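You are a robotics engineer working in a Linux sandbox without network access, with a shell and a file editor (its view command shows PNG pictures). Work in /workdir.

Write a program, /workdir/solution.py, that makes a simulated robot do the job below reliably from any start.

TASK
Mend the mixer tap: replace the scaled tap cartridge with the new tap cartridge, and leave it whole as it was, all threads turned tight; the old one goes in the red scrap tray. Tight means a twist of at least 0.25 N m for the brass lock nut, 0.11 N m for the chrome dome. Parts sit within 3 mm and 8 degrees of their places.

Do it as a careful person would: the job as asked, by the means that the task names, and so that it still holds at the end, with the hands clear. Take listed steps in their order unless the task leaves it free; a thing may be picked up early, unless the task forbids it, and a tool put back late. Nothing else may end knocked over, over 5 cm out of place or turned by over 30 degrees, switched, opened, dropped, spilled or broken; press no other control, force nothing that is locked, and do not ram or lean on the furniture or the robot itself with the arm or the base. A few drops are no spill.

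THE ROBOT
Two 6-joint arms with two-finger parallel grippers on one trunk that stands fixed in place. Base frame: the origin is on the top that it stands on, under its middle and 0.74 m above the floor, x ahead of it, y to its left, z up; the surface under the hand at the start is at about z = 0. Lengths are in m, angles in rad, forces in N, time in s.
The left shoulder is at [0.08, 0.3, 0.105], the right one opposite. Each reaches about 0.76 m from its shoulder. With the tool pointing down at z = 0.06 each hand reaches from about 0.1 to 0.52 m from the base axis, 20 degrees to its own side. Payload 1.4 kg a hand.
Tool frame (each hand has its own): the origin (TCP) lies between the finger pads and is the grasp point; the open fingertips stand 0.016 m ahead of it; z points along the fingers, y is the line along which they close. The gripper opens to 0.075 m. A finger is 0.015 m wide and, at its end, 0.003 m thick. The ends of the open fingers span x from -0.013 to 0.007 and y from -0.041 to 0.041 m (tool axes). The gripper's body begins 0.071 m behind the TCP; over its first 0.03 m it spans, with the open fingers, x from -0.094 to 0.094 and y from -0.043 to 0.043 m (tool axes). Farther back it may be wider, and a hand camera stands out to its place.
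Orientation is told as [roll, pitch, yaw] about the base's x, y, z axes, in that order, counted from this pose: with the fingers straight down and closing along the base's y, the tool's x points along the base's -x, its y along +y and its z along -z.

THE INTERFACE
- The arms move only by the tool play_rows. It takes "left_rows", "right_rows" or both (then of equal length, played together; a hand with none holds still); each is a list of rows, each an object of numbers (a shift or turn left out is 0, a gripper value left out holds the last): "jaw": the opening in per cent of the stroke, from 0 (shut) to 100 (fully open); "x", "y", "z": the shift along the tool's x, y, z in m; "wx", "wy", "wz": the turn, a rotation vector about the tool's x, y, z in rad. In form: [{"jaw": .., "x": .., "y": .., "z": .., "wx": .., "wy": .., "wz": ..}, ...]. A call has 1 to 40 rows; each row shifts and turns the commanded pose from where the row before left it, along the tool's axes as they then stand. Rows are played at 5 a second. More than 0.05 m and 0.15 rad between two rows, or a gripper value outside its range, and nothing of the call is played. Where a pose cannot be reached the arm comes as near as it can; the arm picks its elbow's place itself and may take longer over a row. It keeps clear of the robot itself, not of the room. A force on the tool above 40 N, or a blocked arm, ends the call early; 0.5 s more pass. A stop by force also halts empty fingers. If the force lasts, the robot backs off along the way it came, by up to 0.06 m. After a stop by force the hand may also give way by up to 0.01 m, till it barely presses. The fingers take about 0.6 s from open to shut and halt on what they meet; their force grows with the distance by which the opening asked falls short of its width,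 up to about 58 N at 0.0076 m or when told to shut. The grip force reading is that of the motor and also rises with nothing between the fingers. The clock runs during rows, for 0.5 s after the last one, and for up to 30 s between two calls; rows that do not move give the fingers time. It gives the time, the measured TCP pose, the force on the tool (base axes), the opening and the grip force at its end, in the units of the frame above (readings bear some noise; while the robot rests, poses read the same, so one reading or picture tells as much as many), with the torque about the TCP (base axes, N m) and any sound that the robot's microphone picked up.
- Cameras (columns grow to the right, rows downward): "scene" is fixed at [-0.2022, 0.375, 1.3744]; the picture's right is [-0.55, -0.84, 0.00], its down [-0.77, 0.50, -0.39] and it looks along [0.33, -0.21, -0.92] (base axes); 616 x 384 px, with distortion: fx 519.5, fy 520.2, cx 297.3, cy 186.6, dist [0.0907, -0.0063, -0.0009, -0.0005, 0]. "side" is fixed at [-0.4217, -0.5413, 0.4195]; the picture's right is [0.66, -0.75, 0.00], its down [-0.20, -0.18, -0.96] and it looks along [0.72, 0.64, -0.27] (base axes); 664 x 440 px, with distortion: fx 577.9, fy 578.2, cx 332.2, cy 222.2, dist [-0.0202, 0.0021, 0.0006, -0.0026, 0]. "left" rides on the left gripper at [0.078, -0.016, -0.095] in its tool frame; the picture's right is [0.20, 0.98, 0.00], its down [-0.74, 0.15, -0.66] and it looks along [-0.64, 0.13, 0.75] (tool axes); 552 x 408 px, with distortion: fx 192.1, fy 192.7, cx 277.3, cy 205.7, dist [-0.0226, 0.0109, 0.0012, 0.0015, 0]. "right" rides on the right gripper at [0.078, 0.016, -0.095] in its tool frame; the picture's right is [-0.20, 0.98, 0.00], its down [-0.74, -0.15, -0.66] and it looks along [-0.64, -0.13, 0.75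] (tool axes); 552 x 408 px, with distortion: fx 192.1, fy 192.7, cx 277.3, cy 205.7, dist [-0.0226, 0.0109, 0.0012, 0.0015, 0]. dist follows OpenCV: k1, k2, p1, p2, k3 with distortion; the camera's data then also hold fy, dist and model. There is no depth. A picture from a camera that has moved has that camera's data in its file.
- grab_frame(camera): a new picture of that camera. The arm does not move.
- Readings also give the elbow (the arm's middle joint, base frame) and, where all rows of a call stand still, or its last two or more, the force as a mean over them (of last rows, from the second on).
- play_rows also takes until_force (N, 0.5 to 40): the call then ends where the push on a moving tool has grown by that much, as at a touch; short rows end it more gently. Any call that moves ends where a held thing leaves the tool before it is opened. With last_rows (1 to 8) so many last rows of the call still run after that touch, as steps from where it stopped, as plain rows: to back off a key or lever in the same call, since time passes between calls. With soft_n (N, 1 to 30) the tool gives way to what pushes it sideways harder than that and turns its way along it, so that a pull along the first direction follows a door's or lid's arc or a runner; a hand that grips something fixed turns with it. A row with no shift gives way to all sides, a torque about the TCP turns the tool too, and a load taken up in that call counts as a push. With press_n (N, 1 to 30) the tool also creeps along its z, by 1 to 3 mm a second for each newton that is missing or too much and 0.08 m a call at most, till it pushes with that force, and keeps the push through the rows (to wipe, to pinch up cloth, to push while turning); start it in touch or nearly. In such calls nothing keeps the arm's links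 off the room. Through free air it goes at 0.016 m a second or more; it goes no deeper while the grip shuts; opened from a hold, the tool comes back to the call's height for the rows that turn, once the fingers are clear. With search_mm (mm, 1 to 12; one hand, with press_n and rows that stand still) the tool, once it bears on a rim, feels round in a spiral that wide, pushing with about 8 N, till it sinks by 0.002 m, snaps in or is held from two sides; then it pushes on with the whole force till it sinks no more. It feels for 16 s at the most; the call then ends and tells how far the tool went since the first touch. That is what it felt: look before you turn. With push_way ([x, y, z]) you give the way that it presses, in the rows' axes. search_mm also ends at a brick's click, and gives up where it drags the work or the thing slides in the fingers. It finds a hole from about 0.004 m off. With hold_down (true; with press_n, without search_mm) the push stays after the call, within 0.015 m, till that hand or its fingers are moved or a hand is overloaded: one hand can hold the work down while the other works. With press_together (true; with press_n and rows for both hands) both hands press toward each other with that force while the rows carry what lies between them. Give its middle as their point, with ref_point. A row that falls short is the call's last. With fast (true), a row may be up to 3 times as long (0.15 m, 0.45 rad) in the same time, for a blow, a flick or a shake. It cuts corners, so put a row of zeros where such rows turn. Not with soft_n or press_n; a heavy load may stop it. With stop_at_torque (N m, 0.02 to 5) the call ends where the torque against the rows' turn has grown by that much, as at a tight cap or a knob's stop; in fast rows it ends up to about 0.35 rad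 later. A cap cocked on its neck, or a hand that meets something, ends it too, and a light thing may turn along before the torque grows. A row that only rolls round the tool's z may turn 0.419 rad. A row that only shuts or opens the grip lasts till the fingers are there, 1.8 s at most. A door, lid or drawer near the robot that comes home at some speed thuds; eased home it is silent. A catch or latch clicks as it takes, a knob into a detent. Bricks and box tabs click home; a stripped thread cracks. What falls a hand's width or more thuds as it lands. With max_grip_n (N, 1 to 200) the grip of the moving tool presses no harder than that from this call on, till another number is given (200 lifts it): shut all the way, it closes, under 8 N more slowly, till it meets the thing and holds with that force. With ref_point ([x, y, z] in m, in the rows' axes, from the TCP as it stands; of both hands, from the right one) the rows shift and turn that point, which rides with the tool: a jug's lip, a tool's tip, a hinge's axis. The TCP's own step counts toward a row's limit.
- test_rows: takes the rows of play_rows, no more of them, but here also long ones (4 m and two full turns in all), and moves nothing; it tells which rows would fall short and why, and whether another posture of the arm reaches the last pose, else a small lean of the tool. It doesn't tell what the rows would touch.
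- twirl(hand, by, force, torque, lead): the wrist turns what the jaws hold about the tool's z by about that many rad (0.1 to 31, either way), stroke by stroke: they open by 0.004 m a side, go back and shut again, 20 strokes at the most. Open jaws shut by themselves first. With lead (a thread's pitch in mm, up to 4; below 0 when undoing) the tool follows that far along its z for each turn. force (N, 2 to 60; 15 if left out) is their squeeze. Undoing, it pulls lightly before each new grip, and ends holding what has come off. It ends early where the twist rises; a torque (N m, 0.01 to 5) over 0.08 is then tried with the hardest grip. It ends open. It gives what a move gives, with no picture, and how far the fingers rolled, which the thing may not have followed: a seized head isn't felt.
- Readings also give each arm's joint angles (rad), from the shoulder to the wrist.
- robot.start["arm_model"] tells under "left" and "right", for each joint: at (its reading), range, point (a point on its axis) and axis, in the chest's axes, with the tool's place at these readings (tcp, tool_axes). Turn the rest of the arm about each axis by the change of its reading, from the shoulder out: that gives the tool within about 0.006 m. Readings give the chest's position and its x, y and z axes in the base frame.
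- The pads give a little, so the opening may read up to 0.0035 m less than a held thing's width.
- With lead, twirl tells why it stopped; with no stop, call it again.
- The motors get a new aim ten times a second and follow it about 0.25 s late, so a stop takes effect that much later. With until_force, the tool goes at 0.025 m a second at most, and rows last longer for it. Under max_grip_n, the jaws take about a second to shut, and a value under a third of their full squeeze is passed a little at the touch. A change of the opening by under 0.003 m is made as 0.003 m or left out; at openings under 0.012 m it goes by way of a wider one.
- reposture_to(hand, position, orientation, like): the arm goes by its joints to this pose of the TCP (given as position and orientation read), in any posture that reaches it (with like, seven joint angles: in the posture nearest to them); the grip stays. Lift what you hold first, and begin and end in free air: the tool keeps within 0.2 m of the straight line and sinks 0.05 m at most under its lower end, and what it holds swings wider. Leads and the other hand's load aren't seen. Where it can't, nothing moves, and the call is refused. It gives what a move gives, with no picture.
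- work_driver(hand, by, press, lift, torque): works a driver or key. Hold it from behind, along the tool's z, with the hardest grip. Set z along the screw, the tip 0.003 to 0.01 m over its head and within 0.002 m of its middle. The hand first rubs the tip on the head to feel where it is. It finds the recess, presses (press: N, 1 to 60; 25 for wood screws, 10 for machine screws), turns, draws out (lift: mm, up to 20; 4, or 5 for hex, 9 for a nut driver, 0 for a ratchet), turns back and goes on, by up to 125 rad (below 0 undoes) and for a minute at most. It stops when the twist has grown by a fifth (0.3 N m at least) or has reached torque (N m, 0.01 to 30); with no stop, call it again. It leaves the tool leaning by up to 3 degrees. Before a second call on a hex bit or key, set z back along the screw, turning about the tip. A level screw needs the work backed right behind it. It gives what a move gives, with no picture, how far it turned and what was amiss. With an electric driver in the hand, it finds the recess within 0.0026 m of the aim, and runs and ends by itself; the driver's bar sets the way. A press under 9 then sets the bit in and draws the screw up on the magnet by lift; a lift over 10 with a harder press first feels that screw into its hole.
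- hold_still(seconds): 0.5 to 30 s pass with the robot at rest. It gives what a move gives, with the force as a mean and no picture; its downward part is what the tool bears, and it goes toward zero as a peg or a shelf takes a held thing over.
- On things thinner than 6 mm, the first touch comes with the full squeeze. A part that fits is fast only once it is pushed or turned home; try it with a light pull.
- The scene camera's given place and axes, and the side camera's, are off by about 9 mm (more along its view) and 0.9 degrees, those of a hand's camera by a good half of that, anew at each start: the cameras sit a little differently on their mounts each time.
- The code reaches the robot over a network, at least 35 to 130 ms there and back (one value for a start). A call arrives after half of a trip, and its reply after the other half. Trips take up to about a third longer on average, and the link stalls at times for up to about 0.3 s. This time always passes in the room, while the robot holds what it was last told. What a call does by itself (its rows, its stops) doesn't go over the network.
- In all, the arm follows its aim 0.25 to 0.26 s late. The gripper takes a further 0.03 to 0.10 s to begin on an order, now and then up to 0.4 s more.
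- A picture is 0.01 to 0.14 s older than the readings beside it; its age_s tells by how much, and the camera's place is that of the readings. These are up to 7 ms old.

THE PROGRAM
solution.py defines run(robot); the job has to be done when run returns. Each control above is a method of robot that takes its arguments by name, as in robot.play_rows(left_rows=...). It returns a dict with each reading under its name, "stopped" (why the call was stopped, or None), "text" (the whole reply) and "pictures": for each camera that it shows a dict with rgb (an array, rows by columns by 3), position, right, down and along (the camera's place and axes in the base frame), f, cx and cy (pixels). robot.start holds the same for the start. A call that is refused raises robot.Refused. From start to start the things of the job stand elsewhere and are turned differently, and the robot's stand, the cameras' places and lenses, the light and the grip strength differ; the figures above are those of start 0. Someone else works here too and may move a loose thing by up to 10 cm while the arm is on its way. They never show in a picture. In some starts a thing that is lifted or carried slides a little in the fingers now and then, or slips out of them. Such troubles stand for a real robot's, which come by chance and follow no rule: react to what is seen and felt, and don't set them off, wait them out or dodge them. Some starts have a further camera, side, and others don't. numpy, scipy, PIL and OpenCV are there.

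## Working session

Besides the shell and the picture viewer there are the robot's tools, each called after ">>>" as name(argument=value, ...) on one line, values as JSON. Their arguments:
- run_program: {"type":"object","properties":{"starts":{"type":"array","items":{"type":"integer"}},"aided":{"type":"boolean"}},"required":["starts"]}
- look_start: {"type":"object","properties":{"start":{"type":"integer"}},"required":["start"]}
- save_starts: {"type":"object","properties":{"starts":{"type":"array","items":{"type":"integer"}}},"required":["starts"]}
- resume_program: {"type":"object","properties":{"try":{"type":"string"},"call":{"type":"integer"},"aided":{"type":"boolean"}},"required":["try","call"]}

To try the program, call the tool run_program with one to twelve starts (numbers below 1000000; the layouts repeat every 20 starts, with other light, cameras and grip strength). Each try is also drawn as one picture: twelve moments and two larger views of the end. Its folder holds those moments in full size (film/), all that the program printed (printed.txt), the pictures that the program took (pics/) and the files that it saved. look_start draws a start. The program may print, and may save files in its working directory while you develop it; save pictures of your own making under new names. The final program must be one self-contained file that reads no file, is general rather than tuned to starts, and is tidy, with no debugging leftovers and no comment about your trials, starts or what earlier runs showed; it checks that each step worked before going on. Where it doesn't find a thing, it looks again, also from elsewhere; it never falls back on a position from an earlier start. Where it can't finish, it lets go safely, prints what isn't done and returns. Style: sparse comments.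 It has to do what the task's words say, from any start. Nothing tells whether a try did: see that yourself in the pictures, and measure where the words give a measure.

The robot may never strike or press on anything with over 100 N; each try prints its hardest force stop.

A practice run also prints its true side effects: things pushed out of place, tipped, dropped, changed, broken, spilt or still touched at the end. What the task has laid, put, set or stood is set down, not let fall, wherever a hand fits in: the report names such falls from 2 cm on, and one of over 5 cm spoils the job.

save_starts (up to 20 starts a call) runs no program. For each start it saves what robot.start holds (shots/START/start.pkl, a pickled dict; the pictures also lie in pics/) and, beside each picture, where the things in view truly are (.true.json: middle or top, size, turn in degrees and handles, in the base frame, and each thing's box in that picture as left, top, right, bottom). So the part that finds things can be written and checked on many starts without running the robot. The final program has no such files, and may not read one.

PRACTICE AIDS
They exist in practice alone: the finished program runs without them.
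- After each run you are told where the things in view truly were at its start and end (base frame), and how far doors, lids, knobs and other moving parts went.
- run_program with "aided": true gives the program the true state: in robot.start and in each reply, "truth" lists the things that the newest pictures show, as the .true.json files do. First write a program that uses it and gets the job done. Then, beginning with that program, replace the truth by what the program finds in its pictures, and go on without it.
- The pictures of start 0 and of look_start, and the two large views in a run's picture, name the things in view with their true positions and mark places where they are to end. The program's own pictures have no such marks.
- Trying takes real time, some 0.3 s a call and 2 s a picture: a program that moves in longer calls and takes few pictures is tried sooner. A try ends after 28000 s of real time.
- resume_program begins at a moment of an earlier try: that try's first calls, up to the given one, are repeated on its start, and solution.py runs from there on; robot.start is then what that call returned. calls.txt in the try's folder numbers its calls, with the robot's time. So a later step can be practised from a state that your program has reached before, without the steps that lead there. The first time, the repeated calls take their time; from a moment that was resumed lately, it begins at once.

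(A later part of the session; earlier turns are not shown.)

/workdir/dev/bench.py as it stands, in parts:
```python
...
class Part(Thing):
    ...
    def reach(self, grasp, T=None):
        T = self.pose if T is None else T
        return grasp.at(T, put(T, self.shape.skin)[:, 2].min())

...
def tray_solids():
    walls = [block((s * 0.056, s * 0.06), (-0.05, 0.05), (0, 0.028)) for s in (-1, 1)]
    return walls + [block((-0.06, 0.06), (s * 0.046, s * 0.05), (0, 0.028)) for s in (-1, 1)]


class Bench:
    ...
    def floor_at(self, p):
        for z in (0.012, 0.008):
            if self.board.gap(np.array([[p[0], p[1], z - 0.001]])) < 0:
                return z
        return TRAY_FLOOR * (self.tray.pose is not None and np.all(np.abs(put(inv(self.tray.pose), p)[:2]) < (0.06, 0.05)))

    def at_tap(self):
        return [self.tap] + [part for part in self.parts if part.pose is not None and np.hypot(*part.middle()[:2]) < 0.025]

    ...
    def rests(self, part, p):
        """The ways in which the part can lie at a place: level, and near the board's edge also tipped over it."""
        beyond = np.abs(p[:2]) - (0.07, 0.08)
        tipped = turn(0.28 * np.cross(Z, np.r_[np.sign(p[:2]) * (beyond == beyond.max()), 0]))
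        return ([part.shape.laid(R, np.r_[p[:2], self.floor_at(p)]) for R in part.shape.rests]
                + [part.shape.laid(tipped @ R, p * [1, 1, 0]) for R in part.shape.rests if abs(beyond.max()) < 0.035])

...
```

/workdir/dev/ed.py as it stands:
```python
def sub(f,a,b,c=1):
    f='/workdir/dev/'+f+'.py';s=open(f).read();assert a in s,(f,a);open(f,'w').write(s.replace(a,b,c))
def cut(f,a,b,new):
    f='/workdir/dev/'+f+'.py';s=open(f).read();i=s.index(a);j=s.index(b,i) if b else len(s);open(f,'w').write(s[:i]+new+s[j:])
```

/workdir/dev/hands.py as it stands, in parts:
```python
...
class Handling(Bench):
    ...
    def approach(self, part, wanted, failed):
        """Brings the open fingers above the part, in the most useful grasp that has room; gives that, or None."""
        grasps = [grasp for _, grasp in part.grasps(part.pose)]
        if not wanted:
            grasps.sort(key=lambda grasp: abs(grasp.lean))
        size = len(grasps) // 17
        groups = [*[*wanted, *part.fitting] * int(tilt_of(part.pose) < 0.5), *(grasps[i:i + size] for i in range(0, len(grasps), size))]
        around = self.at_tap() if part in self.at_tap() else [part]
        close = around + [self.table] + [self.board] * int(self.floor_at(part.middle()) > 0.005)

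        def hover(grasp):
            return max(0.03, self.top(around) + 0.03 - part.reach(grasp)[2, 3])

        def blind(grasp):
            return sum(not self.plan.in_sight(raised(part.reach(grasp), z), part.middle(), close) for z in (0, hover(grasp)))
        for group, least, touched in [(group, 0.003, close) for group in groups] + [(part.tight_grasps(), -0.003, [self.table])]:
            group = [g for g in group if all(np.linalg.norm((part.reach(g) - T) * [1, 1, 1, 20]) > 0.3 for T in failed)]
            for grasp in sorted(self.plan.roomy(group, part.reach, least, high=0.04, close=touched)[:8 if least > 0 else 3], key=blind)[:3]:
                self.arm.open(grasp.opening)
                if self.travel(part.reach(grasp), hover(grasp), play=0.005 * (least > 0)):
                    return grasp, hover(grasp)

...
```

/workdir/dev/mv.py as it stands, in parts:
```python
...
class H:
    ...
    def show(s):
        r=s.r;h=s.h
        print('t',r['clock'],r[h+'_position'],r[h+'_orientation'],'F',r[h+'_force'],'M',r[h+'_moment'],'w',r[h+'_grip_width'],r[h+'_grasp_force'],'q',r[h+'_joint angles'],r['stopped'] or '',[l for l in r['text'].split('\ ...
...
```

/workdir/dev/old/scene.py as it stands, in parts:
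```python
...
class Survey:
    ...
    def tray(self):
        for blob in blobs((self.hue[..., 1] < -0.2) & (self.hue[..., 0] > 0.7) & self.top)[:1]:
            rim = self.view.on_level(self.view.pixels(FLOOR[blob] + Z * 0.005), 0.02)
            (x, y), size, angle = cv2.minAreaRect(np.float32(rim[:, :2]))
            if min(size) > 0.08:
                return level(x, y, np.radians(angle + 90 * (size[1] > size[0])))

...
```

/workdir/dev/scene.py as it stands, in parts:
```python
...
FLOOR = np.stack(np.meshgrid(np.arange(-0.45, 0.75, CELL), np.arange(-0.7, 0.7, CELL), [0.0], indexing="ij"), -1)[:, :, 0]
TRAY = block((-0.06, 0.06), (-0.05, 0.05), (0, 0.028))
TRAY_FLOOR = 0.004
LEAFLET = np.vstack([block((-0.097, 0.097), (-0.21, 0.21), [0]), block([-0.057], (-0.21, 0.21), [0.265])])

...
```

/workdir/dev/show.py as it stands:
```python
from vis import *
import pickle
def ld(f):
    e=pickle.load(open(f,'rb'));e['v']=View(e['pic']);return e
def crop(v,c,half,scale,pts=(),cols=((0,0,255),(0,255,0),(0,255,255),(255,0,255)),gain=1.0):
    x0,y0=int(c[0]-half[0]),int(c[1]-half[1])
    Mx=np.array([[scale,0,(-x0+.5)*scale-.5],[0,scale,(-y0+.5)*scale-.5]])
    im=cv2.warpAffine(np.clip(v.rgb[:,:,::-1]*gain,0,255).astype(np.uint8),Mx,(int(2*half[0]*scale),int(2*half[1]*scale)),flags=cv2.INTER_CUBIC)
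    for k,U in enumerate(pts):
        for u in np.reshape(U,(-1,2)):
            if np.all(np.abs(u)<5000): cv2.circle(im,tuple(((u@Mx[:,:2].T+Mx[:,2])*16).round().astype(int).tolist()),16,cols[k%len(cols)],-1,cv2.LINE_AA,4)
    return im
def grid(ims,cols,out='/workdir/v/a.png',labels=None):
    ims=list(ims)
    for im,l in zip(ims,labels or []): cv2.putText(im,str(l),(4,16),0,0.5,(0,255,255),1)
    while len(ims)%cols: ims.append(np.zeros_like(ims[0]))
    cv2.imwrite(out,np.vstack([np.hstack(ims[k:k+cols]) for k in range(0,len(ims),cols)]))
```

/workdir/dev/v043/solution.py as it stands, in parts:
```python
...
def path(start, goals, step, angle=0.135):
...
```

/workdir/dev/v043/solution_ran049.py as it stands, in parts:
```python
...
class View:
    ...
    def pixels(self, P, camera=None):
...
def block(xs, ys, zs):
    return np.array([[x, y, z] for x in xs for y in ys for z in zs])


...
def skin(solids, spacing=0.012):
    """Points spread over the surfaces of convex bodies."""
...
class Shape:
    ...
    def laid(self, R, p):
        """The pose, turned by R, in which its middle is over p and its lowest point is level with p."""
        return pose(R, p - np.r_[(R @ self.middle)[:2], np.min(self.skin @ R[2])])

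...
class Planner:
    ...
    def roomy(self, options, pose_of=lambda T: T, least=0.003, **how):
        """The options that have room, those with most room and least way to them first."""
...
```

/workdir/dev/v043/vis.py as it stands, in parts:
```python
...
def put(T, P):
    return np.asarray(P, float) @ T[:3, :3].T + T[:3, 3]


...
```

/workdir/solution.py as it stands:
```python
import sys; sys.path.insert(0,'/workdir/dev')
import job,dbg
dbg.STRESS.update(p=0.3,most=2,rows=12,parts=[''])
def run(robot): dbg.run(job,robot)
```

>>> run_program(starts=[331,332,333,334,335,336,337,338,339,340,341,342], aided=true)

```text
start 331: the program ran to its end; ended at 758 s after 579 calls; force stops 0; side effects: none; picture: runs/056_start331/film.png
truly, at the start (base frame, m): new tap cartridge middle [0.084, -0.019, 0.032], turned 75.0 degrees; chrome dome middle [0.187, -0.195, 0.085], turned 91.0 degrees; tap lever middle [0.215, -0.194, 0.117], turned 91.0 degrees; red scrap tray top [0.258, 0.0, 0.004], turned -88.0 degrees; red scrap tray middle [0.258, 0.0, 0.014], turned 92.0 degrees
truly, at the end (base frame, m): new tap cartridge middle [0.189, -0.195, 0.088], turned 92.0 degrees; chrome dome middle [0.187, -0.195, 0.085], turned 145.0 degrees; tap lever middle [0.215, -0.195, 0.117], turned 90.0 degrees; scaled tap cartridge middle [0.263, 0.0, 0.036], turned 106.0 degrees; red scrap tray top [0.258, 0.0, 0.004], turned -88.0 degrees; red scrap tray middle [0.258, 0.0, 0.014], turned 92.0 degrees; leaflet middle [-0.132, -0.44, 0.133], turned 98.0 degrees

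start 332: the program ran to its end; ended at 716 s after 532 calls; force stops 0; side effects: none; picture: runs/056_start332/film.png
truly, at the start (base frame, m): new tap cartridge middle [0.212, -0.051, 0.032], turned -1.0 degrees; chrome dome middle [0.069, -0.108, 0.085], turned 51.0 degrees; tap lever middle [0.091, -0.126, 0.117], turned 51.0 degrees; red scrap tray top [0.34, 0.107, 0.004], turned -130.0 degrees; red scrap tray middle [0.34, 0.107, 0.014], turned 50.0 degrees
truly, at the end (base frame, m): new tap cartridge middle [0.07, -0.109, 0.088], turned 50.0 degrees; chrome dome middle [0.069, -0.108, 0.085], turned 19.0 degrees; tap lever middle [0.091, -0.125, 0.117], turned 52.0 degrees; scaled tap cartridge middle [0.331, 0.096, 0.036], turned 171.0 degrees; red scrap tray top [0.34, 0.107, 0.004], turned -130.0 degrees; red scrap tray middle [0.34, 0.107, 0.014], turned 50.0 degrees

start 333: the program ran to its end; ended at 683 s after 475 calls; force stops 0; side effects: none; picture: runs/056_start333/film.png
truly, at the start (base frame, m): new tap cartridge middle [0.244, -0.045, 0.032], turned -125.0 degrees; chrome dome middle [0.139, -0.146, 0.085], turned 93.0 degrees; tap lever middle [0.168, -0.145, 0.117], turned 93.0 degrees; red scrap tray top [0.219, 0.137, 0.004], turned -69.0 degrees; red scrap tray middle [0.219, 0.137, 0.014], turned 111.0 degrees
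truly, at the end (base frame, m): new tap cartridge middle [0.141, -0.146, 0.088], turned 93.0 degrees; chrome dome middle [0.139, -0.146, 0.085], turned -171.0 degrees; tap lever middle [0.168, -0.145, 0.117], turned 92.0 degrees; scaled tap cartridge middle [0.224, 0.164, 0.02], turned 114.0 degrees; red scrap tray top [0.222, 0.139, 0.004], turned -70.0 degrees; red scrap tray middle [0.222, 0.139, 0.014], turned 110.0 degrees; leaflet middle [-0.15, -0.4, 0.133], turned 100.0 degrees

start 334: the program ran to its end; ended at 934 s after 673 calls; force stops 0; side effects: none; picture: runs/056_start334/film.png
truly, at the start (base frame, m): new tap cartridge middle [0.023, -0.168, 0.032], turned -54.0 degrees; chrome dome middle [0.127, -0.148, 0.085], turned 94.0 degrees; tap lever middle [0.156, -0.146, 0.117], turned 94.0 degrees; red scrap tray top [0.161, 0.089, 0.004], turned -114.0 degrees; red scrap tray middle [0.161, 0.089, 0.014], turned 66.0 degrees
truly, at the end (base frame, m): new tap cartridge middle [0.129, -0.148, 0.088], turned 95.0 degrees; chrome dome middle [0.127, -0.148, 0.085], turned -23.0 degrees; tap lever middle [0.156, -0.146, 0.117], turned 95.0 degrees; scaled tap cartridge middle [0.165, 0.089, 0.036], turned 64.0 degrees; red scrap tray middle [0.161, 0.089, 0.014], turned 66.0 degrees; leaflet middle [-0.17, -0.348, 0.133], turned 81.0 degrees

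start 335: the program ran to its end; ended at 419 s after 273 calls; force stops 0; side effects: none; picture: runs/056_start335/film.png
truly, at the start (base frame, m): new tap cartridge middle [0.354, 0.017, 0.032], turned -137.0 degrees; chrome dome middle [0.233, -0.12, 0.085], turned 83.0 degrees; tap lever middle [0.261, -0.124, 0.117], turned 83.0 degrees; red scrap tray top [0.245, 0.196, 0.004], turned -61.0 degrees; red scrap tray middle [0.245, 0.196, 0.014], turned 119.0 degrees
truly, at the end (base frame, m): new tap cartridge middle [0.357, 0.014, 0.032], turned -136.0 degrees; brass lock nut middle [0.166, 0.026, 0.012], turned -180.0 degrees; chrome dome middle [0.118, -0.117, 0.017], turned -118.0 degrees; tap lever middle [0.282, -0.279, 0.014], turned 54.0 degrees; scaled tap cartridge middle [0.238, -0.022, 0.019], turned -126.0 degrees; red scrap tray top [0.312, 0.058, 0.022], turned -134.0 degrees; red scrap tray middle [0.31, 0.061, 0.031], turned 46.0 degrees; leaflet middle [-0.152, -0.317, 0.133], turned 85.0 degrees
Stopped because the tray is out of reach. Not done: put the scaled cartridge in the tray; put the new cartridge in; tighten the lock nut; tighten the dome; press the lever on; move the hand clear.

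start 336: the program ran to its end; ended at 1059 s after 803 calls; force stops 0; side effects: none; picture: runs/056_start336/film.png
truly, at the start (base frame, m): new tap cartridge middle [0.074, 0.144, 0.032], turned -130.0 degrees; chrome dome middle [0.033, -0.111, 0.085], turned 59.0 degrees; tap lever middle [0.058, -0.126, 0.117], turned 59.0 degrees; red scrap tray top [0.243, 0.03, 0.004], turned -91.0 degrees; red scrap tray middle [0.243, 0.03, 0.014], turned 89.0 degrees
truly, at the end (base frame, m): new tap cartridge middle [0.034, -0.112, 0.088], turned 58.0 degrees; chrome dome middle [0.033, -0.111, 0.085], turned 130.0 degrees; tap lever middle [0.058, -0.125, 0.117], turned 60.0 degrees; scaled tap cartridge middle [0.25, 0.027, 0.036], turned 29.0 degrees; red scrap tray top [0.245, 0.03, 0.004], turned -91.0 degrees; red scrap tray middle [0.245, 0.03, 0.014], turned 89.0 degrees; leaflet middle [-0.319, -0.095, 0.133], turned 55.0 degrees

start 337: the program ran to its end; ended at 708 s after 506 calls; force stops 0; side effects: none; picture: runs/056_start337/film.png
truly, at the start (base frame, m): new tap cartridge middle [0.083, -0.049, 0.032], turned 176.0 degrees; chrome dome middle [0.142, 0.091, 0.085], turned -91.0 degrees; tap lever middle [0.114, 0.092, 0.117], turned -91.0 degrees; red scrap tray top [0.232, -0.16, 0.004], turned 50.0 degrees; leaflet middle [0.48, 0.177, 0.133], turned -77.0 degrees; red scrap tray middle [0.232, -0.16, 0.014], turned -130.0 degrees
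truly, at the end (base frame, m): new tap cartridge middle [0.14, 0.091, 0.088], turned -90.0 degrees; chrome dome middle [0.142, 0.091, 0.085], turned 22.0 degrees; tap lever middle [0.114, 0.091, 0.117], turned -90.0 degrees; scaled tap cartridge middle [0.228, -0.162, 0.021], turned -91.0 degrees; red scrap tray top [0.232, -0.16, 0.004], turned 50.0 degrees; red scrap tray middle [0.232, -0.16, 0.014], turned -130.0 degrees

start 338: the program ran to its end; ended at 1038 s after 635 calls; force stops 0; side effects: none; picture: runs/056_start338/film.png
truly, at the start (base frame, m): new tap cartridge middle [0.128, -0.111, 0.032], turned -107.0 degrees; chrome dome middle [0.181, 0.104, 0.085], turned -102.0 degrees; tap lever middle [0.153, 0.11, 0.117], turned -102.0 degrees; red scrap tray top [0.249, -0.192, 0.004], turned 62.0 degrees; leaflet middle [0.48, 0.172, 0.133], turned -111.0 degrees; red scrap tray middle [0.249, -0.192, 0.014], turned -118.0 degrees
truly, at the end (base frame, m): new tap cartridge middle [0.179, 0.104, 0.088], turned -102.0 degrees; chrome dome middle [0.181, 0.104, 0.085], turned 5.0 degrees; tap lever middle [0.153, 0.111, 0.117], turned -103.0 degrees; scaled tap cartridge middle [0.245, -0.175, 0.036], turned 33.0 degrees; red scrap tray top [0.249, -0.192, 0.004], turned 62.0 degrees; red scrap tray middle [0.249, -0.192, 0.014], turned -118.0 degrees; leaflet middle [0.482, 0.173, 0.133], turned -111.0 degrees

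start 339: the program ran to its end; ended at 815 s after 536 calls; force stops 0; side effects: none; picture: runs/056_start339/film.png
truly, at the start (base frame, m): new tap cartridge middle [0.074, -0.065, 0.032], turned 46.0 degrees; chrome dome middle [0.194, -0.196, 0.085], turned 102.0 degrees; tap lever middle [0.222, -0.19, 0.117], turned 102.0 degrees; red scrap tray top [0.21, 0.073, 0.004], turned -170.0 degrees; red scrap tray middle [0.21, 0.073, 0.014], turned 10.0 degrees
truly, at the end (base frame, m): new tap cartridge middle [0.196, -0.196, 0.088], turned 102.0 degrees; chrome dome middle [0.194, -0.196, 0.085], turned 146.0 degrees; tap lever middle [0.222, -0.189, 0.117], turned 104.0 degrees; scaled tap cartridge middle [0.211, 0.08, 0.036], turned 87.0 degrees; red scrap tray top [0.209, 0.079, 0.004], turned -174.0 degrees; red scrap tray middle [0.209, 0.079, 0.014], turned 6.0 degrees

start 340: the program ran to its end; ended at 1236 s after 694 calls; force stops 0; side effects: none; picture: runs/056_start340/film.png
truly, at the start (base frame, m): new tap cartridge middle [0.077, -0.149, 0.032], turned -18.0 degrees; chrome dome middle [0.186, 0.114, 0.085], turned -101.0 degrees; tap lever middle [0.158, 0.119, 0.117], turned -101.0 degrees; red scrap tray top [0.218, -0.092, 0.004], turned 112.0 degrees; leaflet middle [0.456, 0.233, 0.133], turned -112.0 degrees; red scrap tray middle [0.218, -0.092, 0.014], turned -68.0 degrees
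truly, at the end (base frame, m): new tap cartridge middle [0.185, 0.115, 0.088], turned -101.0 degrees; chrome dome middle [0.186, 0.114, 0.085], turned -14.0 degrees; tap lever middle [0.158, 0.12, 0.117], turned -102.0 degrees; scaled tap cartridge middle [0.213, -0.093, 0.036], turned -161.0 degrees; red scrap tray top [0.218, -0.092, 0.004], turned 112.0 degrees; leaflet middle [0.456, 0.233, 0.133], turned -112.0 degrees; red scrap tray middle [0.218, -0.092, 0.014], turned -68.0 degrees

start 341: the program ran to its end; ended at 1003 s after 712 calls; force stops 0; side effects: none; picture: runs/056_start341/film.png
truly, at the start (base frame, m): new tap cartridge middle [0.047, 0.111, 0.032], turned 89.0 degrees; chrome dome middle [0.099, -0.075, 0.085], turned 75.0 degrees; tap lever middle [0.126, -0.082, 0.117], turned 75.0 degrees; red scrap tray top [0.277, 0.217, 0.004], turned -124.0 degrees; red scrap tray middle [0.277, 0.217, 0.014], turned 56.0 degrees
truly, at the end (base frame, m): new tap cartridge middle [0.1, -0.075, 0.088], turned 74.0 degrees; chrome dome middle [0.099, -0.075, 0.085], turned -157.0 degrees; tap lever middle [0.127, -0.081, 0.117], turned 77.0 degrees; scaled tap cartridge middle [0.263, 0.204, 0.02], turned -91.0 degrees; red scrap tray top [0.277, 0.217, 0.004], turned -124.0 degrees; red scrap tray middle [0.277, 0.217, 0.014], turned 56.0 degrees

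start 342: the program ran to its end; ended at 1375 s after 706 calls; force stops 0; side effects: none; picture: runs/056_start342/film.png
truly, at the start (base frame, m): new tap cartridge middle [0.11, 0.105, 0.032], turned 4.0 degrees; chrome dome middle [0.12, -0.147, 0.085], turned 75.0 degrees; tap lever middle [0.147, -0.155, 0.117], turned 75.0 degrees; red scrap tray top [0.209, 0.061, 0.004], turned -108.0 degrees; red scrap tray middle [0.209, 0.061, 0.014], turned 72.0 degrees
truly, at the end (base frame, m): new tap cartridge middle [0.121, -0.147, 0.088], turned 76.0 degrees; chrome dome middle [0.12, -0.147, 0.085], turned 7.0 degrees; tap lever middle [0.172, 0.083, 0.041], turned -14.0 degrees; scaled tap cartridge middle [0.211, 0.081, 0.036], turned 150.0 degrees; red scrap tray top [0.214, 0.081, 0.004], turned -112.0 degrees; red scrap tray middle [0.214, 0.081, 0.014], turned 68.0 degrees
```

```bash
cd /workdir; dev/so 056 12 | grep -v slipped | cut -c1-90; dev/lg 056_start335 'MOVED|FELL|sight_tray|tray_filled|SETBACK|stopped|leant|== ' 170 | sed -n '12,50p'
```

```text
--- 056_start331 577 == END t755.6 cpu32
274 !!FELL p[-16.3 127.9 39.3] 9 true[-17.8 127.3 0] tilt0 yaw0
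288 -> hunt lock nut true[-17.8 127.3 0] tilt0 yaw0
315 !!FELL p[-17.4 126.9 35.5] 5 true[-16.7 129.3 0] tilt0 yaw0
329 -> hunt lock nut true[-16.7 129.3 0] tilt0 yaw0
--- 056_start332 530 == END t714.3 cpu41
166 -> hunt new true[141.4 137 0] tilt0 yaw-56
348 !!FELL p[164.7 71.8 48.5] 6 true[172.8 94.9 0] tilt0 yaw-115
362 -> hunt dome true[172.8 94.9 0] tilt0 yaw-115
380 !!FELL p[171.6 95.1 45.8] 5 true[173.4 94.1 0] tilt0 yaw-115
394 -> hunt dome true[173.4 94.1 0] tilt0 yaw-115
--- 056_start333 473 == END t680.8 cpu34
146 !!FELL p[96.4 270.2 139.3] 2 true[101.1 305.1 -5] tilt90 yaw21
160 -> hunt scaled true[101.1 305.1 -5] tilt90 yaw21
187 !!FELL p[110.7 92.8 84.5] 9 true[96.4 72.9 0] tilt0 yaw173
201 -> hunt new true[96.4 72.9 0] tilt0 yaw173
--- 056_start334 671 == END t931.4 cpu54
62 !!FELL p[3.6 1 156] 1 true[3.9 12.8 67] tilt38 yaw31
84 -> hunt dome true[3.9 12.8 67] tilt38 yaw31
162 !!FELL p[0.5 -0.2 146.3] 4 true[5.4 -8.4 75] tilt44 yaw130
182 -> hunt lock nut true[5.4 -8.4 75] tilt44 yaw130
199 -> pick lock nut False
413 -> hunt lock nut true[159.1 -262.7 0] tilt0 yaw-57
--- 056_start335 271 == END t416.6 cpu35
72 !!FELL p[1.2 0.5 153.4] 2 true[-0.7 6 78] tilt19 yaw-126
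84 -> hunt dome true[-0.7 6 78] tilt19 yaw-126
190 !!FELL true[-5.7 227 -9] tilt90 yaw17
204 -> hunt scaled true[-5.7 227 -9] tilt90 yaw17
210 -> approach scaled 0.0095 0.013 [270 -17 0] 0.0379
224 -> pick scaled False
237 -> hunt scaled true[-6.7 226.9 -9] tilt90 yaw16
--- 056_start336 801 == END t1056.6 cpu50
132 !!FELL true[23.4 201.9 0] tilt180 yaw-122
146 -> hunt dome true[23.4 201.9 0] tilt180 yaw-122
267 !!FELL p[136.2 -292.9 160.5] 1 true[152 -293.7 0] tilt0 yaw172
281 -> hunt lock nut true[152 -293.7 0] tilt0 yaw172
569 -> hunt dome true[-0.1 192.4 -10] tilt90 yaw0
603 -> hunt dome true[-80.2 195.6 0] tilt0 yaw-178
--- 056_start337 504 == END t706.3 cpu37
145 !!FELL p[-0.6 0.6 152.2] 7 true[-2.3 130 -9] tilt90 yaw84
159 -> hunt scaled true[-2.3 130 -9] tilt90 yaw84
216 !!FELL p[55.7 143.7 84.7] 7 true[50.4 139.4 0] tilt0 yaw-82
230 -> hunt new true[50.4 139.4 0] tilt0 yaw-82
--- 056_start338 633 == END t1035.7 cpu150
25 !!FELL p[1.3 0.1 145.2] 2 true[26.1 -68.7 7] tilt11 yaw-1
78 -> hunt lever true[26.1 -68.7 7] tilt11 yaw-1
182 !!FELL p[-0.3 2.1 147.2] 8 unseen
196 -> hunt lock nut p[-11.4 181.3 25.6] tilt[0 -0] yaw-178.6 unseen
299 -> hunt lock nut true[-8 124.1 -6] tilt90 yaw29
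529 -> approach lever 0.0176 0.013 [180 -17 0] 0.0307
537 -> pick lever False
562 -> approach lever 0.042 0.013 [210 34 0] 0.0425
--- 056_start339 534 == END t812.9 cpu70
33 !!FELL p[-2.4 0.3 146.1] 2 true[28.1 7.3 50] tilt91 yaw30
33 stop row 1: the held thing left the tool
56 -> hunt lever true[-6.1 127.9 0] tilt0 yaw87
141 !!FELL p[1 -1.2 147.2] tilt[0.6 0.3] yaw148.3 10 unseen
155 -> hunt lock nut p[154.8 -150.8 27.6] tilt[0 -0] yaw-174.3 unseen
273 -> hunt lock nut true[-11.8 -276.6 -10] tilt90 yaw-150
--- 056_start340 692 == END t1233.5 cpu253
28 !!FELL p[2 1 148.2] 6 true[139.8 284.3 0] tilt0 yaw-74
107 -> hunt lever true[139.8 284.3 0] tilt0 yaw-74
140 !!FELL p[0.1 3.8 153.8] 2 true[-2.7 13.7 70] tilt38 yaw-5
189 -> hunt dome true[-2.7 13.7 70] tilt38 yaw-5
590 stop row 8: the held thing left the tool
607 -> hunt lever true[107.5 264.4 -11] tilt90 yaw-25
653 -> hunt lever true[-3.8 -296.5 0] tilt0 yaw46
--- 056_start341 710 == END t1001.1 cpu118
30 !!FELL p[-3.7 -2 143.3] 1 true[-0.3 -0.7 104] tilt0 yaw0
47 -> hunt lever true[-0.3 -0.7 104] tilt0 yaw0
245 !!FELL p[-0.7 0 154.6] 7 true[-47.5 96 -4] tilt90 yaw172
304 -> hunt scaled true[-47.5 96 -4] tilt90 yaw172
313 -> approach scaled 0.0365 0.013 [270 -17 -17] 0.0317
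405 stop row 9: the held thing left the tool
419 -> hunt lock nut true[-1.2 128.1 0] tilt0 yaw46
--- 056_start342 705 == END t1371.1 cpu420
27 !!FELL p[-2.3 0.2 146.3] 6 true[-10.2 231.2 26] tilt178 yaw-90
68 -> hunt lever true[-10.2 231.2 26] tilt178 yaw-90
101 !!FELL p[3 1.6 152.6] 4 true[-36.8 141.3 -10] tilt90 yaw-108
133 -> hunt dome true[-36.8 141.3 -10] tilt90 yaw-108
407 -> hunt dome true[70.7 122.5 0] tilt0 yaw-163
543 -> hunt lever true[-9.3 235.6 26] tilt178 yaw-89
548 -> pick lever False
705 !!CUT
96 == park t155.7 cpu9
105 == attempt t168.6 cpu9
105 == unscrew lock nut t168.6 cpu9
156 == park t267.9 cpu11
165 == attempt t282.1 cpu11
165 == pull_out scaled t282.1 cpu11
185 == scrap t298.7 cpu11
190 !!FELL p[0.4 0.6 155.8] tilt[-0.1 -0.8] yaw90.1 10 true[-5.7 227 -9] tilt90 yaw17
191 !!SETBACK the scaled slipped out of the fingers
191 == hunt scaled t307.7 cpu11
204 == fetch scaled t330.3 cpu21
224 == hunt scaled t347.2 cpu22
258 !!MOVED scaled tap [0.254 0.106 0.016] [0.253 0.1 0.032] 100 94 90
258 == scrap t392.1 cpu34
261 -> sight_tray p[7.3 474.8 0] tilt[0 0]^ yaw100.6 true[-23.6 372.9 36] tilt12 yaw16
261 == give_up t396.9 cpu35
261 == park t396.9 cpu35
271 == END t416.6 cpu35
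== FINAL lever true[43.1 -138 0] tilt0 yaw-29
== FINAL dome true[-114.5 -11 0] tilt0 yaw159
== FINAL lock nut true[-84.3 136.7 0] tilt0 yaw97
== FINAL scaled true[-7 97.9 -3] tilt90 yaw151
== FINAL new true[107.9 147.2 0] tilt0 yaw141
```

```bash
cd /workdir; dev/f 056_start335 204 262 170 | grep -v 'face/travel\|matches' | head -50; dev/f 056_start342 530 580 170 | grep -- '->'; cd dev; python - <<'E'
import show,glob,numpy as np,cv2
from job import *
ims=[];lab=[]
for d,ns in (('056_start335',(207,241,258)),('056_start342',(537,543,547))):
    for n in ns:
        f=min(glob.glob(f'/workdir/runs/{d}/my_*.pkl'),key=lambda f:abs(int(f[-8:-4])-n));e=show.ld(f);v=e['v'];v.pose=e['C']
        pts=[v.pixels(put(e['poses']['tray'],skin(tray_solids(),0.01)))]
        ims.append(show.crop(v,(277,190),(140,110),1.5,pts));lab.append(f[-8:-4])
show.grid(ims,3,labels=lab)
E
```

```text
204 -> study scaled 0.52 p[-33.9 219.8 20.1] tilt[72.5 17.3]> yaw0 true[-5.7 227 -9] tilt90 yaw17
204 -> hunt scaled p[-33.9 219.8 20.1] tilt[72.5 17.3]> yaw0 true[-5.7 227 -9] tilt90 yaw17
207 fetch/locate LOOK 115 p[-44.6 221.9 103.6] tilt[0.1 -0.5] yaw-30.3 shift [0.2 -0.1 -0.6]
207 -> sight scaled True 0.45 p[-34 218.3 18.6] tilt[72.9 16.9]> yaw-0.4 true[-5.7 227 -9] tilt90 yaw17
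210 approach/travel p[16.1 233.3 70.4] tilt[16.2 5.5] yaw17 off [0.1 0.3 -4.4] F [0.5 4 0.5] w 0.0221
210 -> approach scaled 0.0095 0.013 [270 -17 0] 0.0379
211 fetch/pick LOOK 55 p[12.9 234.3 70.5] tilt[15.8 5.8] yaw17.5 shift [-3.2 1.1 0.1]
211 -> sight scaled True 0.63 p[-34.4 220.3 18.7] tilt[75.9 14]> yaw-3.4 true[-5.7 227 -9] tilt90 yaw17
212 s p[17 232.7 69.3] tilt[17.1 4.4] yaw14.2 off [-0.5 0.2 -3.3] F [-1.1 -1 0.4] w 0.0221
213 fetch/pick LOOK 64 p[15.8 233.3 70.6] tilt[17.1 4.5] yaw14.4 shift [-1.2 0.6 1.3]
213 -> sight scaled True 0.6 p[-35.9 220.8 19.5] tilt[75.5 14.3]> yaw-3 true[-5.7 227 -9] tilt90 yaw17
215 s p[14.8 233.7 26.3] tilt[16.6 4] yaw14.6 off [0.1 -0 1.7] F [-1.4 -3 -0.3] w 0.0221
216 fetch/pick LOOK 39 p[15.7 233.6 25.5] tilt[16.8 3.8] yaw14.6 shift [0.8 -0.2 -0.9]
216 -> sight scaled True 0.54 p[-37.2 220.6 20.2] tilt[73.9 16]> yaw-1.3 true[-5.7 227 -9] tilt90 yaw17
220 s p[13.3 235.6 29.2] tilt[16.6 5.1] yaw16.3 off [-0.1 -0.6 -1.1] F [2.4 3.4 0.3] w 0.0221
221 fetch/pick LOOK 35 p[13 235.7 29] tilt[16.6 5.1] yaw16.1 shift [-0.3 0 -0.2]
221 -> sight scaled True 0.55 p[-38 221.4 21.4] tilt[74 15.8]> yaw-1.5 true[-6.7 226.9 -9] tilt90 yaw17
222 take/grip p[12.8 234.7 28.5] tilt[16.5 5] yaw16 off [0.4 0.3 -0.5] F [1.7 2.2 0.1] w 0.0116
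224 -> pick scaled False
228 -> suspects scaled (0.41 [-17 223 18]) (0.41 [-18 224 18])
237 -> study scaled 0.53 p[-35.3 218.5 19.5] tilt[70.5 18.3]> yaw-94.3 true[-6.7 226.9 -9] tilt90 yaw16
237 -> hunt scaled p[-35.3 218.5 19.5] tilt[70.5 18.3]> yaw-94.3 true[-6.7 226.9 -9] tilt90 yaw16
240 approach/travel p[-17.9 223.7 67] tilt[11.9 3.7] yaw18.3 off [0.2 0.7 -0.1] F [1.8 3.1 0.2] w 0.0629
240 -> approach scaled 0.0365 0.026 [270 -13 0] 0.0447
241 fetch/pick LOOK 90 p[-21.3 224.1 64.6] tilt[11.6 3.5] yaw18.6 shift [-3.4 0.4 -2.3]
241 -> sight scaled True 0.66 p[-35.5 219.2 20.8] tilt[72.3 16.5]> yaw-96.2 true[-6.7 226.9 -9] tilt90 yaw16
242 s p[-17.4 225 67] tilt[11.9 3.7] yaw16.5 off [-0.3 -0.5 1.2] F [0.2 -1.6 -1] w 0.0629
243 fetch/pick LOOK 93 p[-17.1 225 67.3] tilt[12 3.7] yaw16.4 shift [0.3 -0 0.3]
243 -> sight scaled True 0.63 p[-35.1 219.2 20.2] tilt[71.7 17.1]> yaw-95.5 true[-6.7 226.9 -9] tilt90 yaw16
244 s p[-17.4 225.4 23.7] tilt[12.3 3.7] yaw16.8 off [0.1 -0.6 -0.9] F [0 -0.8 1.2] w 0.0629
245 fetch/pick LOOK 70 p[-17.3 225.4 23.2] tilt[12.3 3.6] yaw16.8 shift [0.1 -0 -0.5]
245 -> sight scaled True 0.72 p[-40 219 21.5] tilt[74 14.7]> yaw-98 true[-6.7 226.9 -9] tilt90 yaw16
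248 s p[-22.6 223.8 23.8] tilt[12.4 3] yaw14.2 off [0.6 0 0.4] F [-0.2 -0.5 0.1] w 0.0629
249 fetch/pick LOOK 83 p[-22.4 223.9 23.9] tilt[12.4 2.9] yaw14.1 shift [0.2 0.1 0.1]
249 -> sight scaled True 0.74 p[-45.5 221.5 25] tilt[76.8 11.5]> yaw-101.2 true[-6.6 225.9 -9] tilt90 yaw16
254 s p[-27.1 226.3 27.5] tilt[12.5 2.8] yaw11.3 off [-0.1 -1 0.2] F [1.1 2.1 1.1] w 0.0629
255 fetch/pick LOOK 93 p[-27.2 226.1 26.7] tilt[12.5 2.7] yaw11.3 shift [-0.1 -0.2 -0.8]
255 -> sight scaled True 0.72 p[-44.8 222.8 24.7] tilt[78.5 9.5]> yaw-103.2 true[-6.7 226.9 -9] tilt90 yaw17
256 take/grip p[-26.9 223.8 28.3] tilt[12.9 2.3] yaw11.2 off [-0.3 1.5 -0.6] F [0.5 -0.7 0.4] w 0.0373
257 fetch/pick p[-28 220.7 44] tilt[12.7 1.4] yaw11.2 off [1.1 3.1 4.2] F [0.5 0.4 -2] w 0.037
257 -> pick scaled True
258 !!MOVED scaled tap [0.254 0.106 0.016] [0.253 0.1 0.032] 100 94 90
258 fetch/check_hold LOOK 103 p[-25.3 220 43.2] tilt[12.5 1.3] yaw11 shift [2.7 -0.7 -0.8]
258 -> check_hold scaled False 0.33 hold p[14.2 0 4.8] tilt[-73.9 -0]> yaw101.7 at p[-37.9 217.4 35.5] tilt[78.5 10.9]> yaw-110.1 true[-7 220.8 6] tilt90 yaw11
260 over_tray/travel p[-33.7 289.6 72.2] tilt[2.9 9] yaw15.6 off [0.5 3.7 2.3] F [0.9 0.3 -1] w 0.037
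261 take_off/scrap LOOK 36 p[-34.4 290.4 74.5] tilt[3 9.3] yaw15.6 shift [-0.7 0.8 2.3]
261 -> sight_tray p[7.3 474.8 0] tilt[0 0]^ yaw100.6 true[-23.6 372.9 36] tilt12 yaw16

531 -> suspects lever (0.39 [-41 239 15])
534 -> suspects lever (0.45 [-14 209 19]) (0.41 [-15 209 15]) (0.38 [2 201 21])
543 -> study lever 0.4 p[0.7 214.8 25.3] tilt[-79.8 6.7]> yaw-160 true[-9.3 235.6 26] tilt178 yaw-89
543 -> hunt lever p[-8.4 214.6 30] tilt[-9.3 -75.3]> yaw-144.5 true[-9.3 235.6 26] tilt178 yaw-89
546 -> approach lever 0.027 0.026 [180 0 0] 0.0409
547 -> sight lever False 0.3 p[-8.4 214.6 30] tilt[-9.3 -75.3]> yaw-144.5 true[-9.3 235.6 26] tilt178 yaw-89
548 -> pick lever False
552 -> suspects lever (0.36 [1 207 21]) (0.36 [-2 208 25]) (0.34 [-22 204 15])
561 -> study lever 0.54 p[-2.6 211.2 24.5] tilt[-5.9 -70.5]> yaw-163.3 true[-9.3 235.6 26] tilt178 yaw-89
561 -> hunt lever p[-2.6 211.2 24.5] tilt[-5.9 -70.5]> yaw-163.3 true[-9.3 235.6 26] tilt178 yaw-89
564 -> approach lever 0.027 0.026 [0 -13 0] 0.0425
565 -> sight lever False 0.16 p[-2.6 211.2 24.5] tilt[-5.9 -70.5]> yaw-163.3 true[-9.3 235.6 26] tilt178 yaw-89
566 -> pick lever False
570 -> suspects lever (0.52 [7 201 19]) (0.47 [11 200 15]) (0.41 [-29 224 21]) (0.39 [-28 227 21])
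579 -> study lever 0.37 p[-9 210.5 33.8] tilt[-6.5 7.1] yaw-84.7 true[-9.3 235.6 26] tilt178 yaw-89
```

View /workdir/v/a.png

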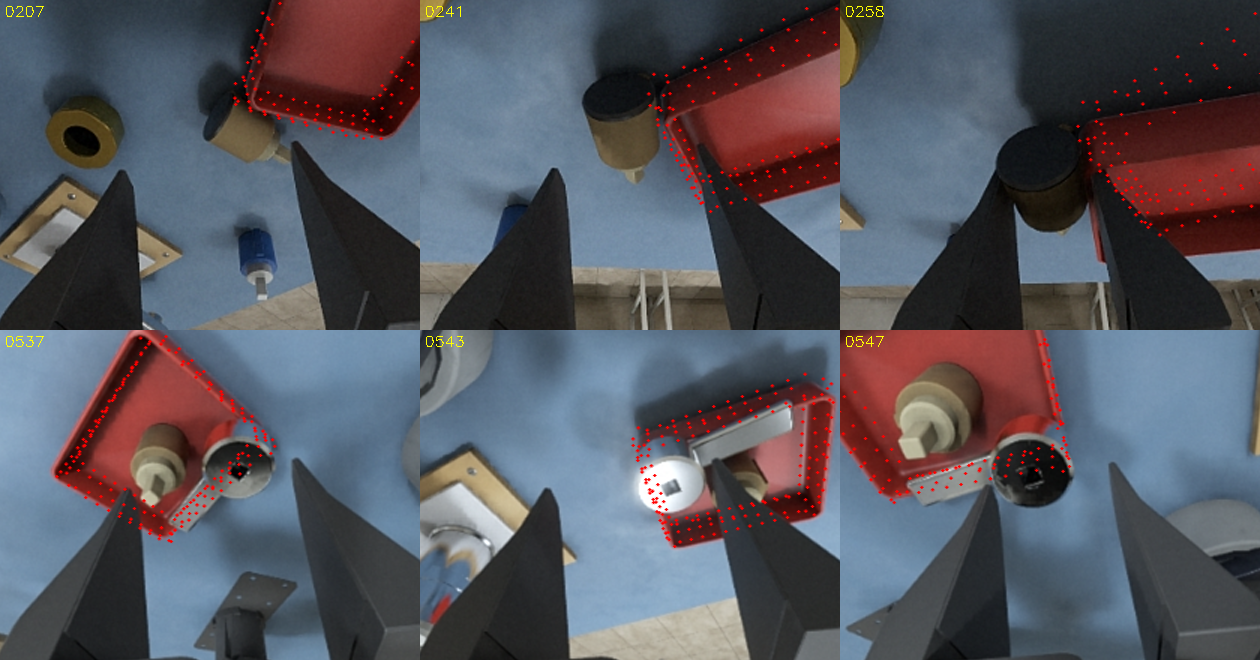

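```bash
cd /workdir/dev; PYTHONPATH=. python - <<'E'
from ed import *
sub('hands','''for z in (0, hover(grasp)))
''','''for z in (0, hover(grasp)))

        def sound(grasp):
            T = part.reach(grasp)
            between = put(T, block((-0.006, 0.004), grid(0.46, 0.046) * grasp.opening, [0.013]))
            return self.tray_gap(between) > 0 and all(np.linalg.norm((T - tried) * [1, 1, 1, 20]) > 0.3 for tried in failed)
''')
sub('hands','''            group = [g for g in group if all(np.linalg.norm((part.reach(g) - T) * [1, 1, 1, 20]) > 0.3 for T in failed)]
            for grasp in sorted(self.plan.roomy(group, part.reach, least, high=0.04, close=touched)[:8 if least > 0 else 3], key=blind)[:3]:
''','''            roomy = self.plan.roomy(filter(sound, group), part.reach, least, high=0.04, close=touched)
            for grasp in sorted(roomy[:8 if least > 0 else 3], key=blind)[:3]:
''')
sub('bench','''    def at_tap(self):''','''    def tray_gap(self, P):
        return 1.0 if self.tray.pose is None else self.tray.gap(P)

    def at_tap(self):''')
sub('bench','''at a place: level, and near the board's edge also tipped over it."""''','''at a place: level, on the tray's rim, or tipped over the board's edge."""''')
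sub('bench','''        return ([part.shape.laid(R, np.r_[p[:2], self.floor_at(p)]) for R in part.shape.rests]
''','''        floors = [self.floor_at(p)] + [TRAY_RIM] * int(part is self.lever and self.tray_gap([p * [1, 1, 0]]) < 0.022)
        return ([part.shape.laid(R, np.r_[p[:2], z]) for R in part.shape.rests for z in floors]
''')
sub('scene','''TRAY = block((-0.06, 0.06), (-0.05, 0.05), (0, 0.028))
TRAY_FLOOR = 0.004
''','''TRAY_FLOOR, TRAY_RIM = 0.004, 0.028
TRAY = block((-0.06, 0.06), (-0.05, 0.05), (0, TRAY_RIM))
''')
sub('bench','(-0.05, 0.05), (0, 0.028)) for s','(-0.05, 0.05), (0, TRAY_RIM)) for s')
sub('bench','(s * 0.046, s * 0.05), (0, 0.028))','(s * 0.046, s * 0.05), (0, TRAY_RIM))')
E
cd ..; ls runs/056_start342/job_05*; dev/res 056_start335 224 'dbg.rest(j,5)'
```

```text
runs/056_start342/job_0504_attempt.pk
runs/056_start342/job_0504_fetch.pk
runs/056_start342/job_0504_press_in.pk
runs/056_start342/job_0507_hunt.pk
runs/056_start342/job_0548_hunt.pk
runs/056_start342/job_0566_hunt.pk
/workdir/runs/056_start335/job_0224_hunt.pk
```

>>> resume_program(try="056_start335", call=224, aided=true)

```text
start 335: the program ran to its end; ended at 399 s after 45 calls; force stops 0; side effects: none; picture: runs/057_start335/film.png
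truly, at the start (base frame, m): new tap cartridge middle [0.354, 0.017, 0.032], turned -137.0 degrees; chrome dome middle [0.233, -0.12, 0.085], turned 83.0 degrees; tap lever middle [0.261, -0.124, 0.117], turned 83.0 degrees; red scrap tray top [0.245, 0.196, 0.004], turned -61.0 degrees; red scrap tray middle [0.245, 0.196, 0.014], turned 119.0 degrees
truly, at the end (base frame, m): new tap cartridge middle [0.354, 0.017, 0.032], turned -137.0 degrees; brass lock nut middle [0.166, 0.026, 0.012], turned -180.0 degrees; chrome dome middle [0.118, -0.117, 0.017], turned -118.0 degrees; tap lever middle [0.282, -0.279, 0.014], turned 54.0 degrees; scaled tap cartridge middle [0.249, 0.189, 0.02], turned 116.0 degrees; red scrap tray top [0.245, 0.196, 0.004], turned -61.0 degrees; red scrap tray middle [0.245, 0.196, 0.014], turned 119.0 degrees
```

```bash
cd /workdir; dev/so 057; dev/res 056_start342 507 'dbg.STRESS.update(p=0,most=0,rows=1,parts=[]); dbg.rest(j)'
```

```text
--- 057_start335 269 == END t399.0 cpu13
237 -> hunt scaled true[-6.7 226.9 -9] tilt90 yaw16
243 -> approach scaled 0.0095 0.013 [270 -17 0] 0.042
/workdir/runs/056_start342/job_0507_hunt.pk
```

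>>> resume_program(try="056_start342", call=507, aided=true)

```text
start 342: the program ran to its end; ended at 1142 s after 189 calls; force stops 0; side effects: none; picture: runs/058_start342/film.png
truly, at the start (base frame, m): new tap cartridge middle [0.11, 0.105, 0.032], turned 4.0 degrees; chrome dome middle [0.12, -0.147, 0.085], turned 75.0 degrees; tap lever middle [0.147, -0.155, 0.117], turned 75.0 degrees; red scrap tray top [0.209, 0.061, 0.004], turned -108.0 degrees; red scrap tray middle [0.209, 0.061, 0.014], turned 72.0 degrees
truly, at the end (base frame, m): new tap cartridge middle [0.121, -0.147, 0.088], turned 76.0 degrees; chrome dome middle [0.12, -0.147, 0.085], turned 7.0 degrees; tap lever middle [0.147, -0.155, 0.117], turned 74.0 degrees; scaled tap cartridge middle [0.21, 0.083, 0.036], turned 150.0 degrees; red scrap tray top [0.215, 0.082, 0.004], turned -112.0 degrees; red scrap tray middle [0.215, 0.082, 0.014], turned 68.0 degrees
```

```bash
cd /workdir; cat > dev/sol_stress.py <<'E'
import sys; sys.path.insert(0,'/workdir/dev')
import job,dbg
dbg.STRESS.update(p=0.25,most=2,rows=14,parts=[''])
def run(robot): dbg.run(job,robot)
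E
cp dev/sol_stress.py solution.py
```

```text
(no output)
```

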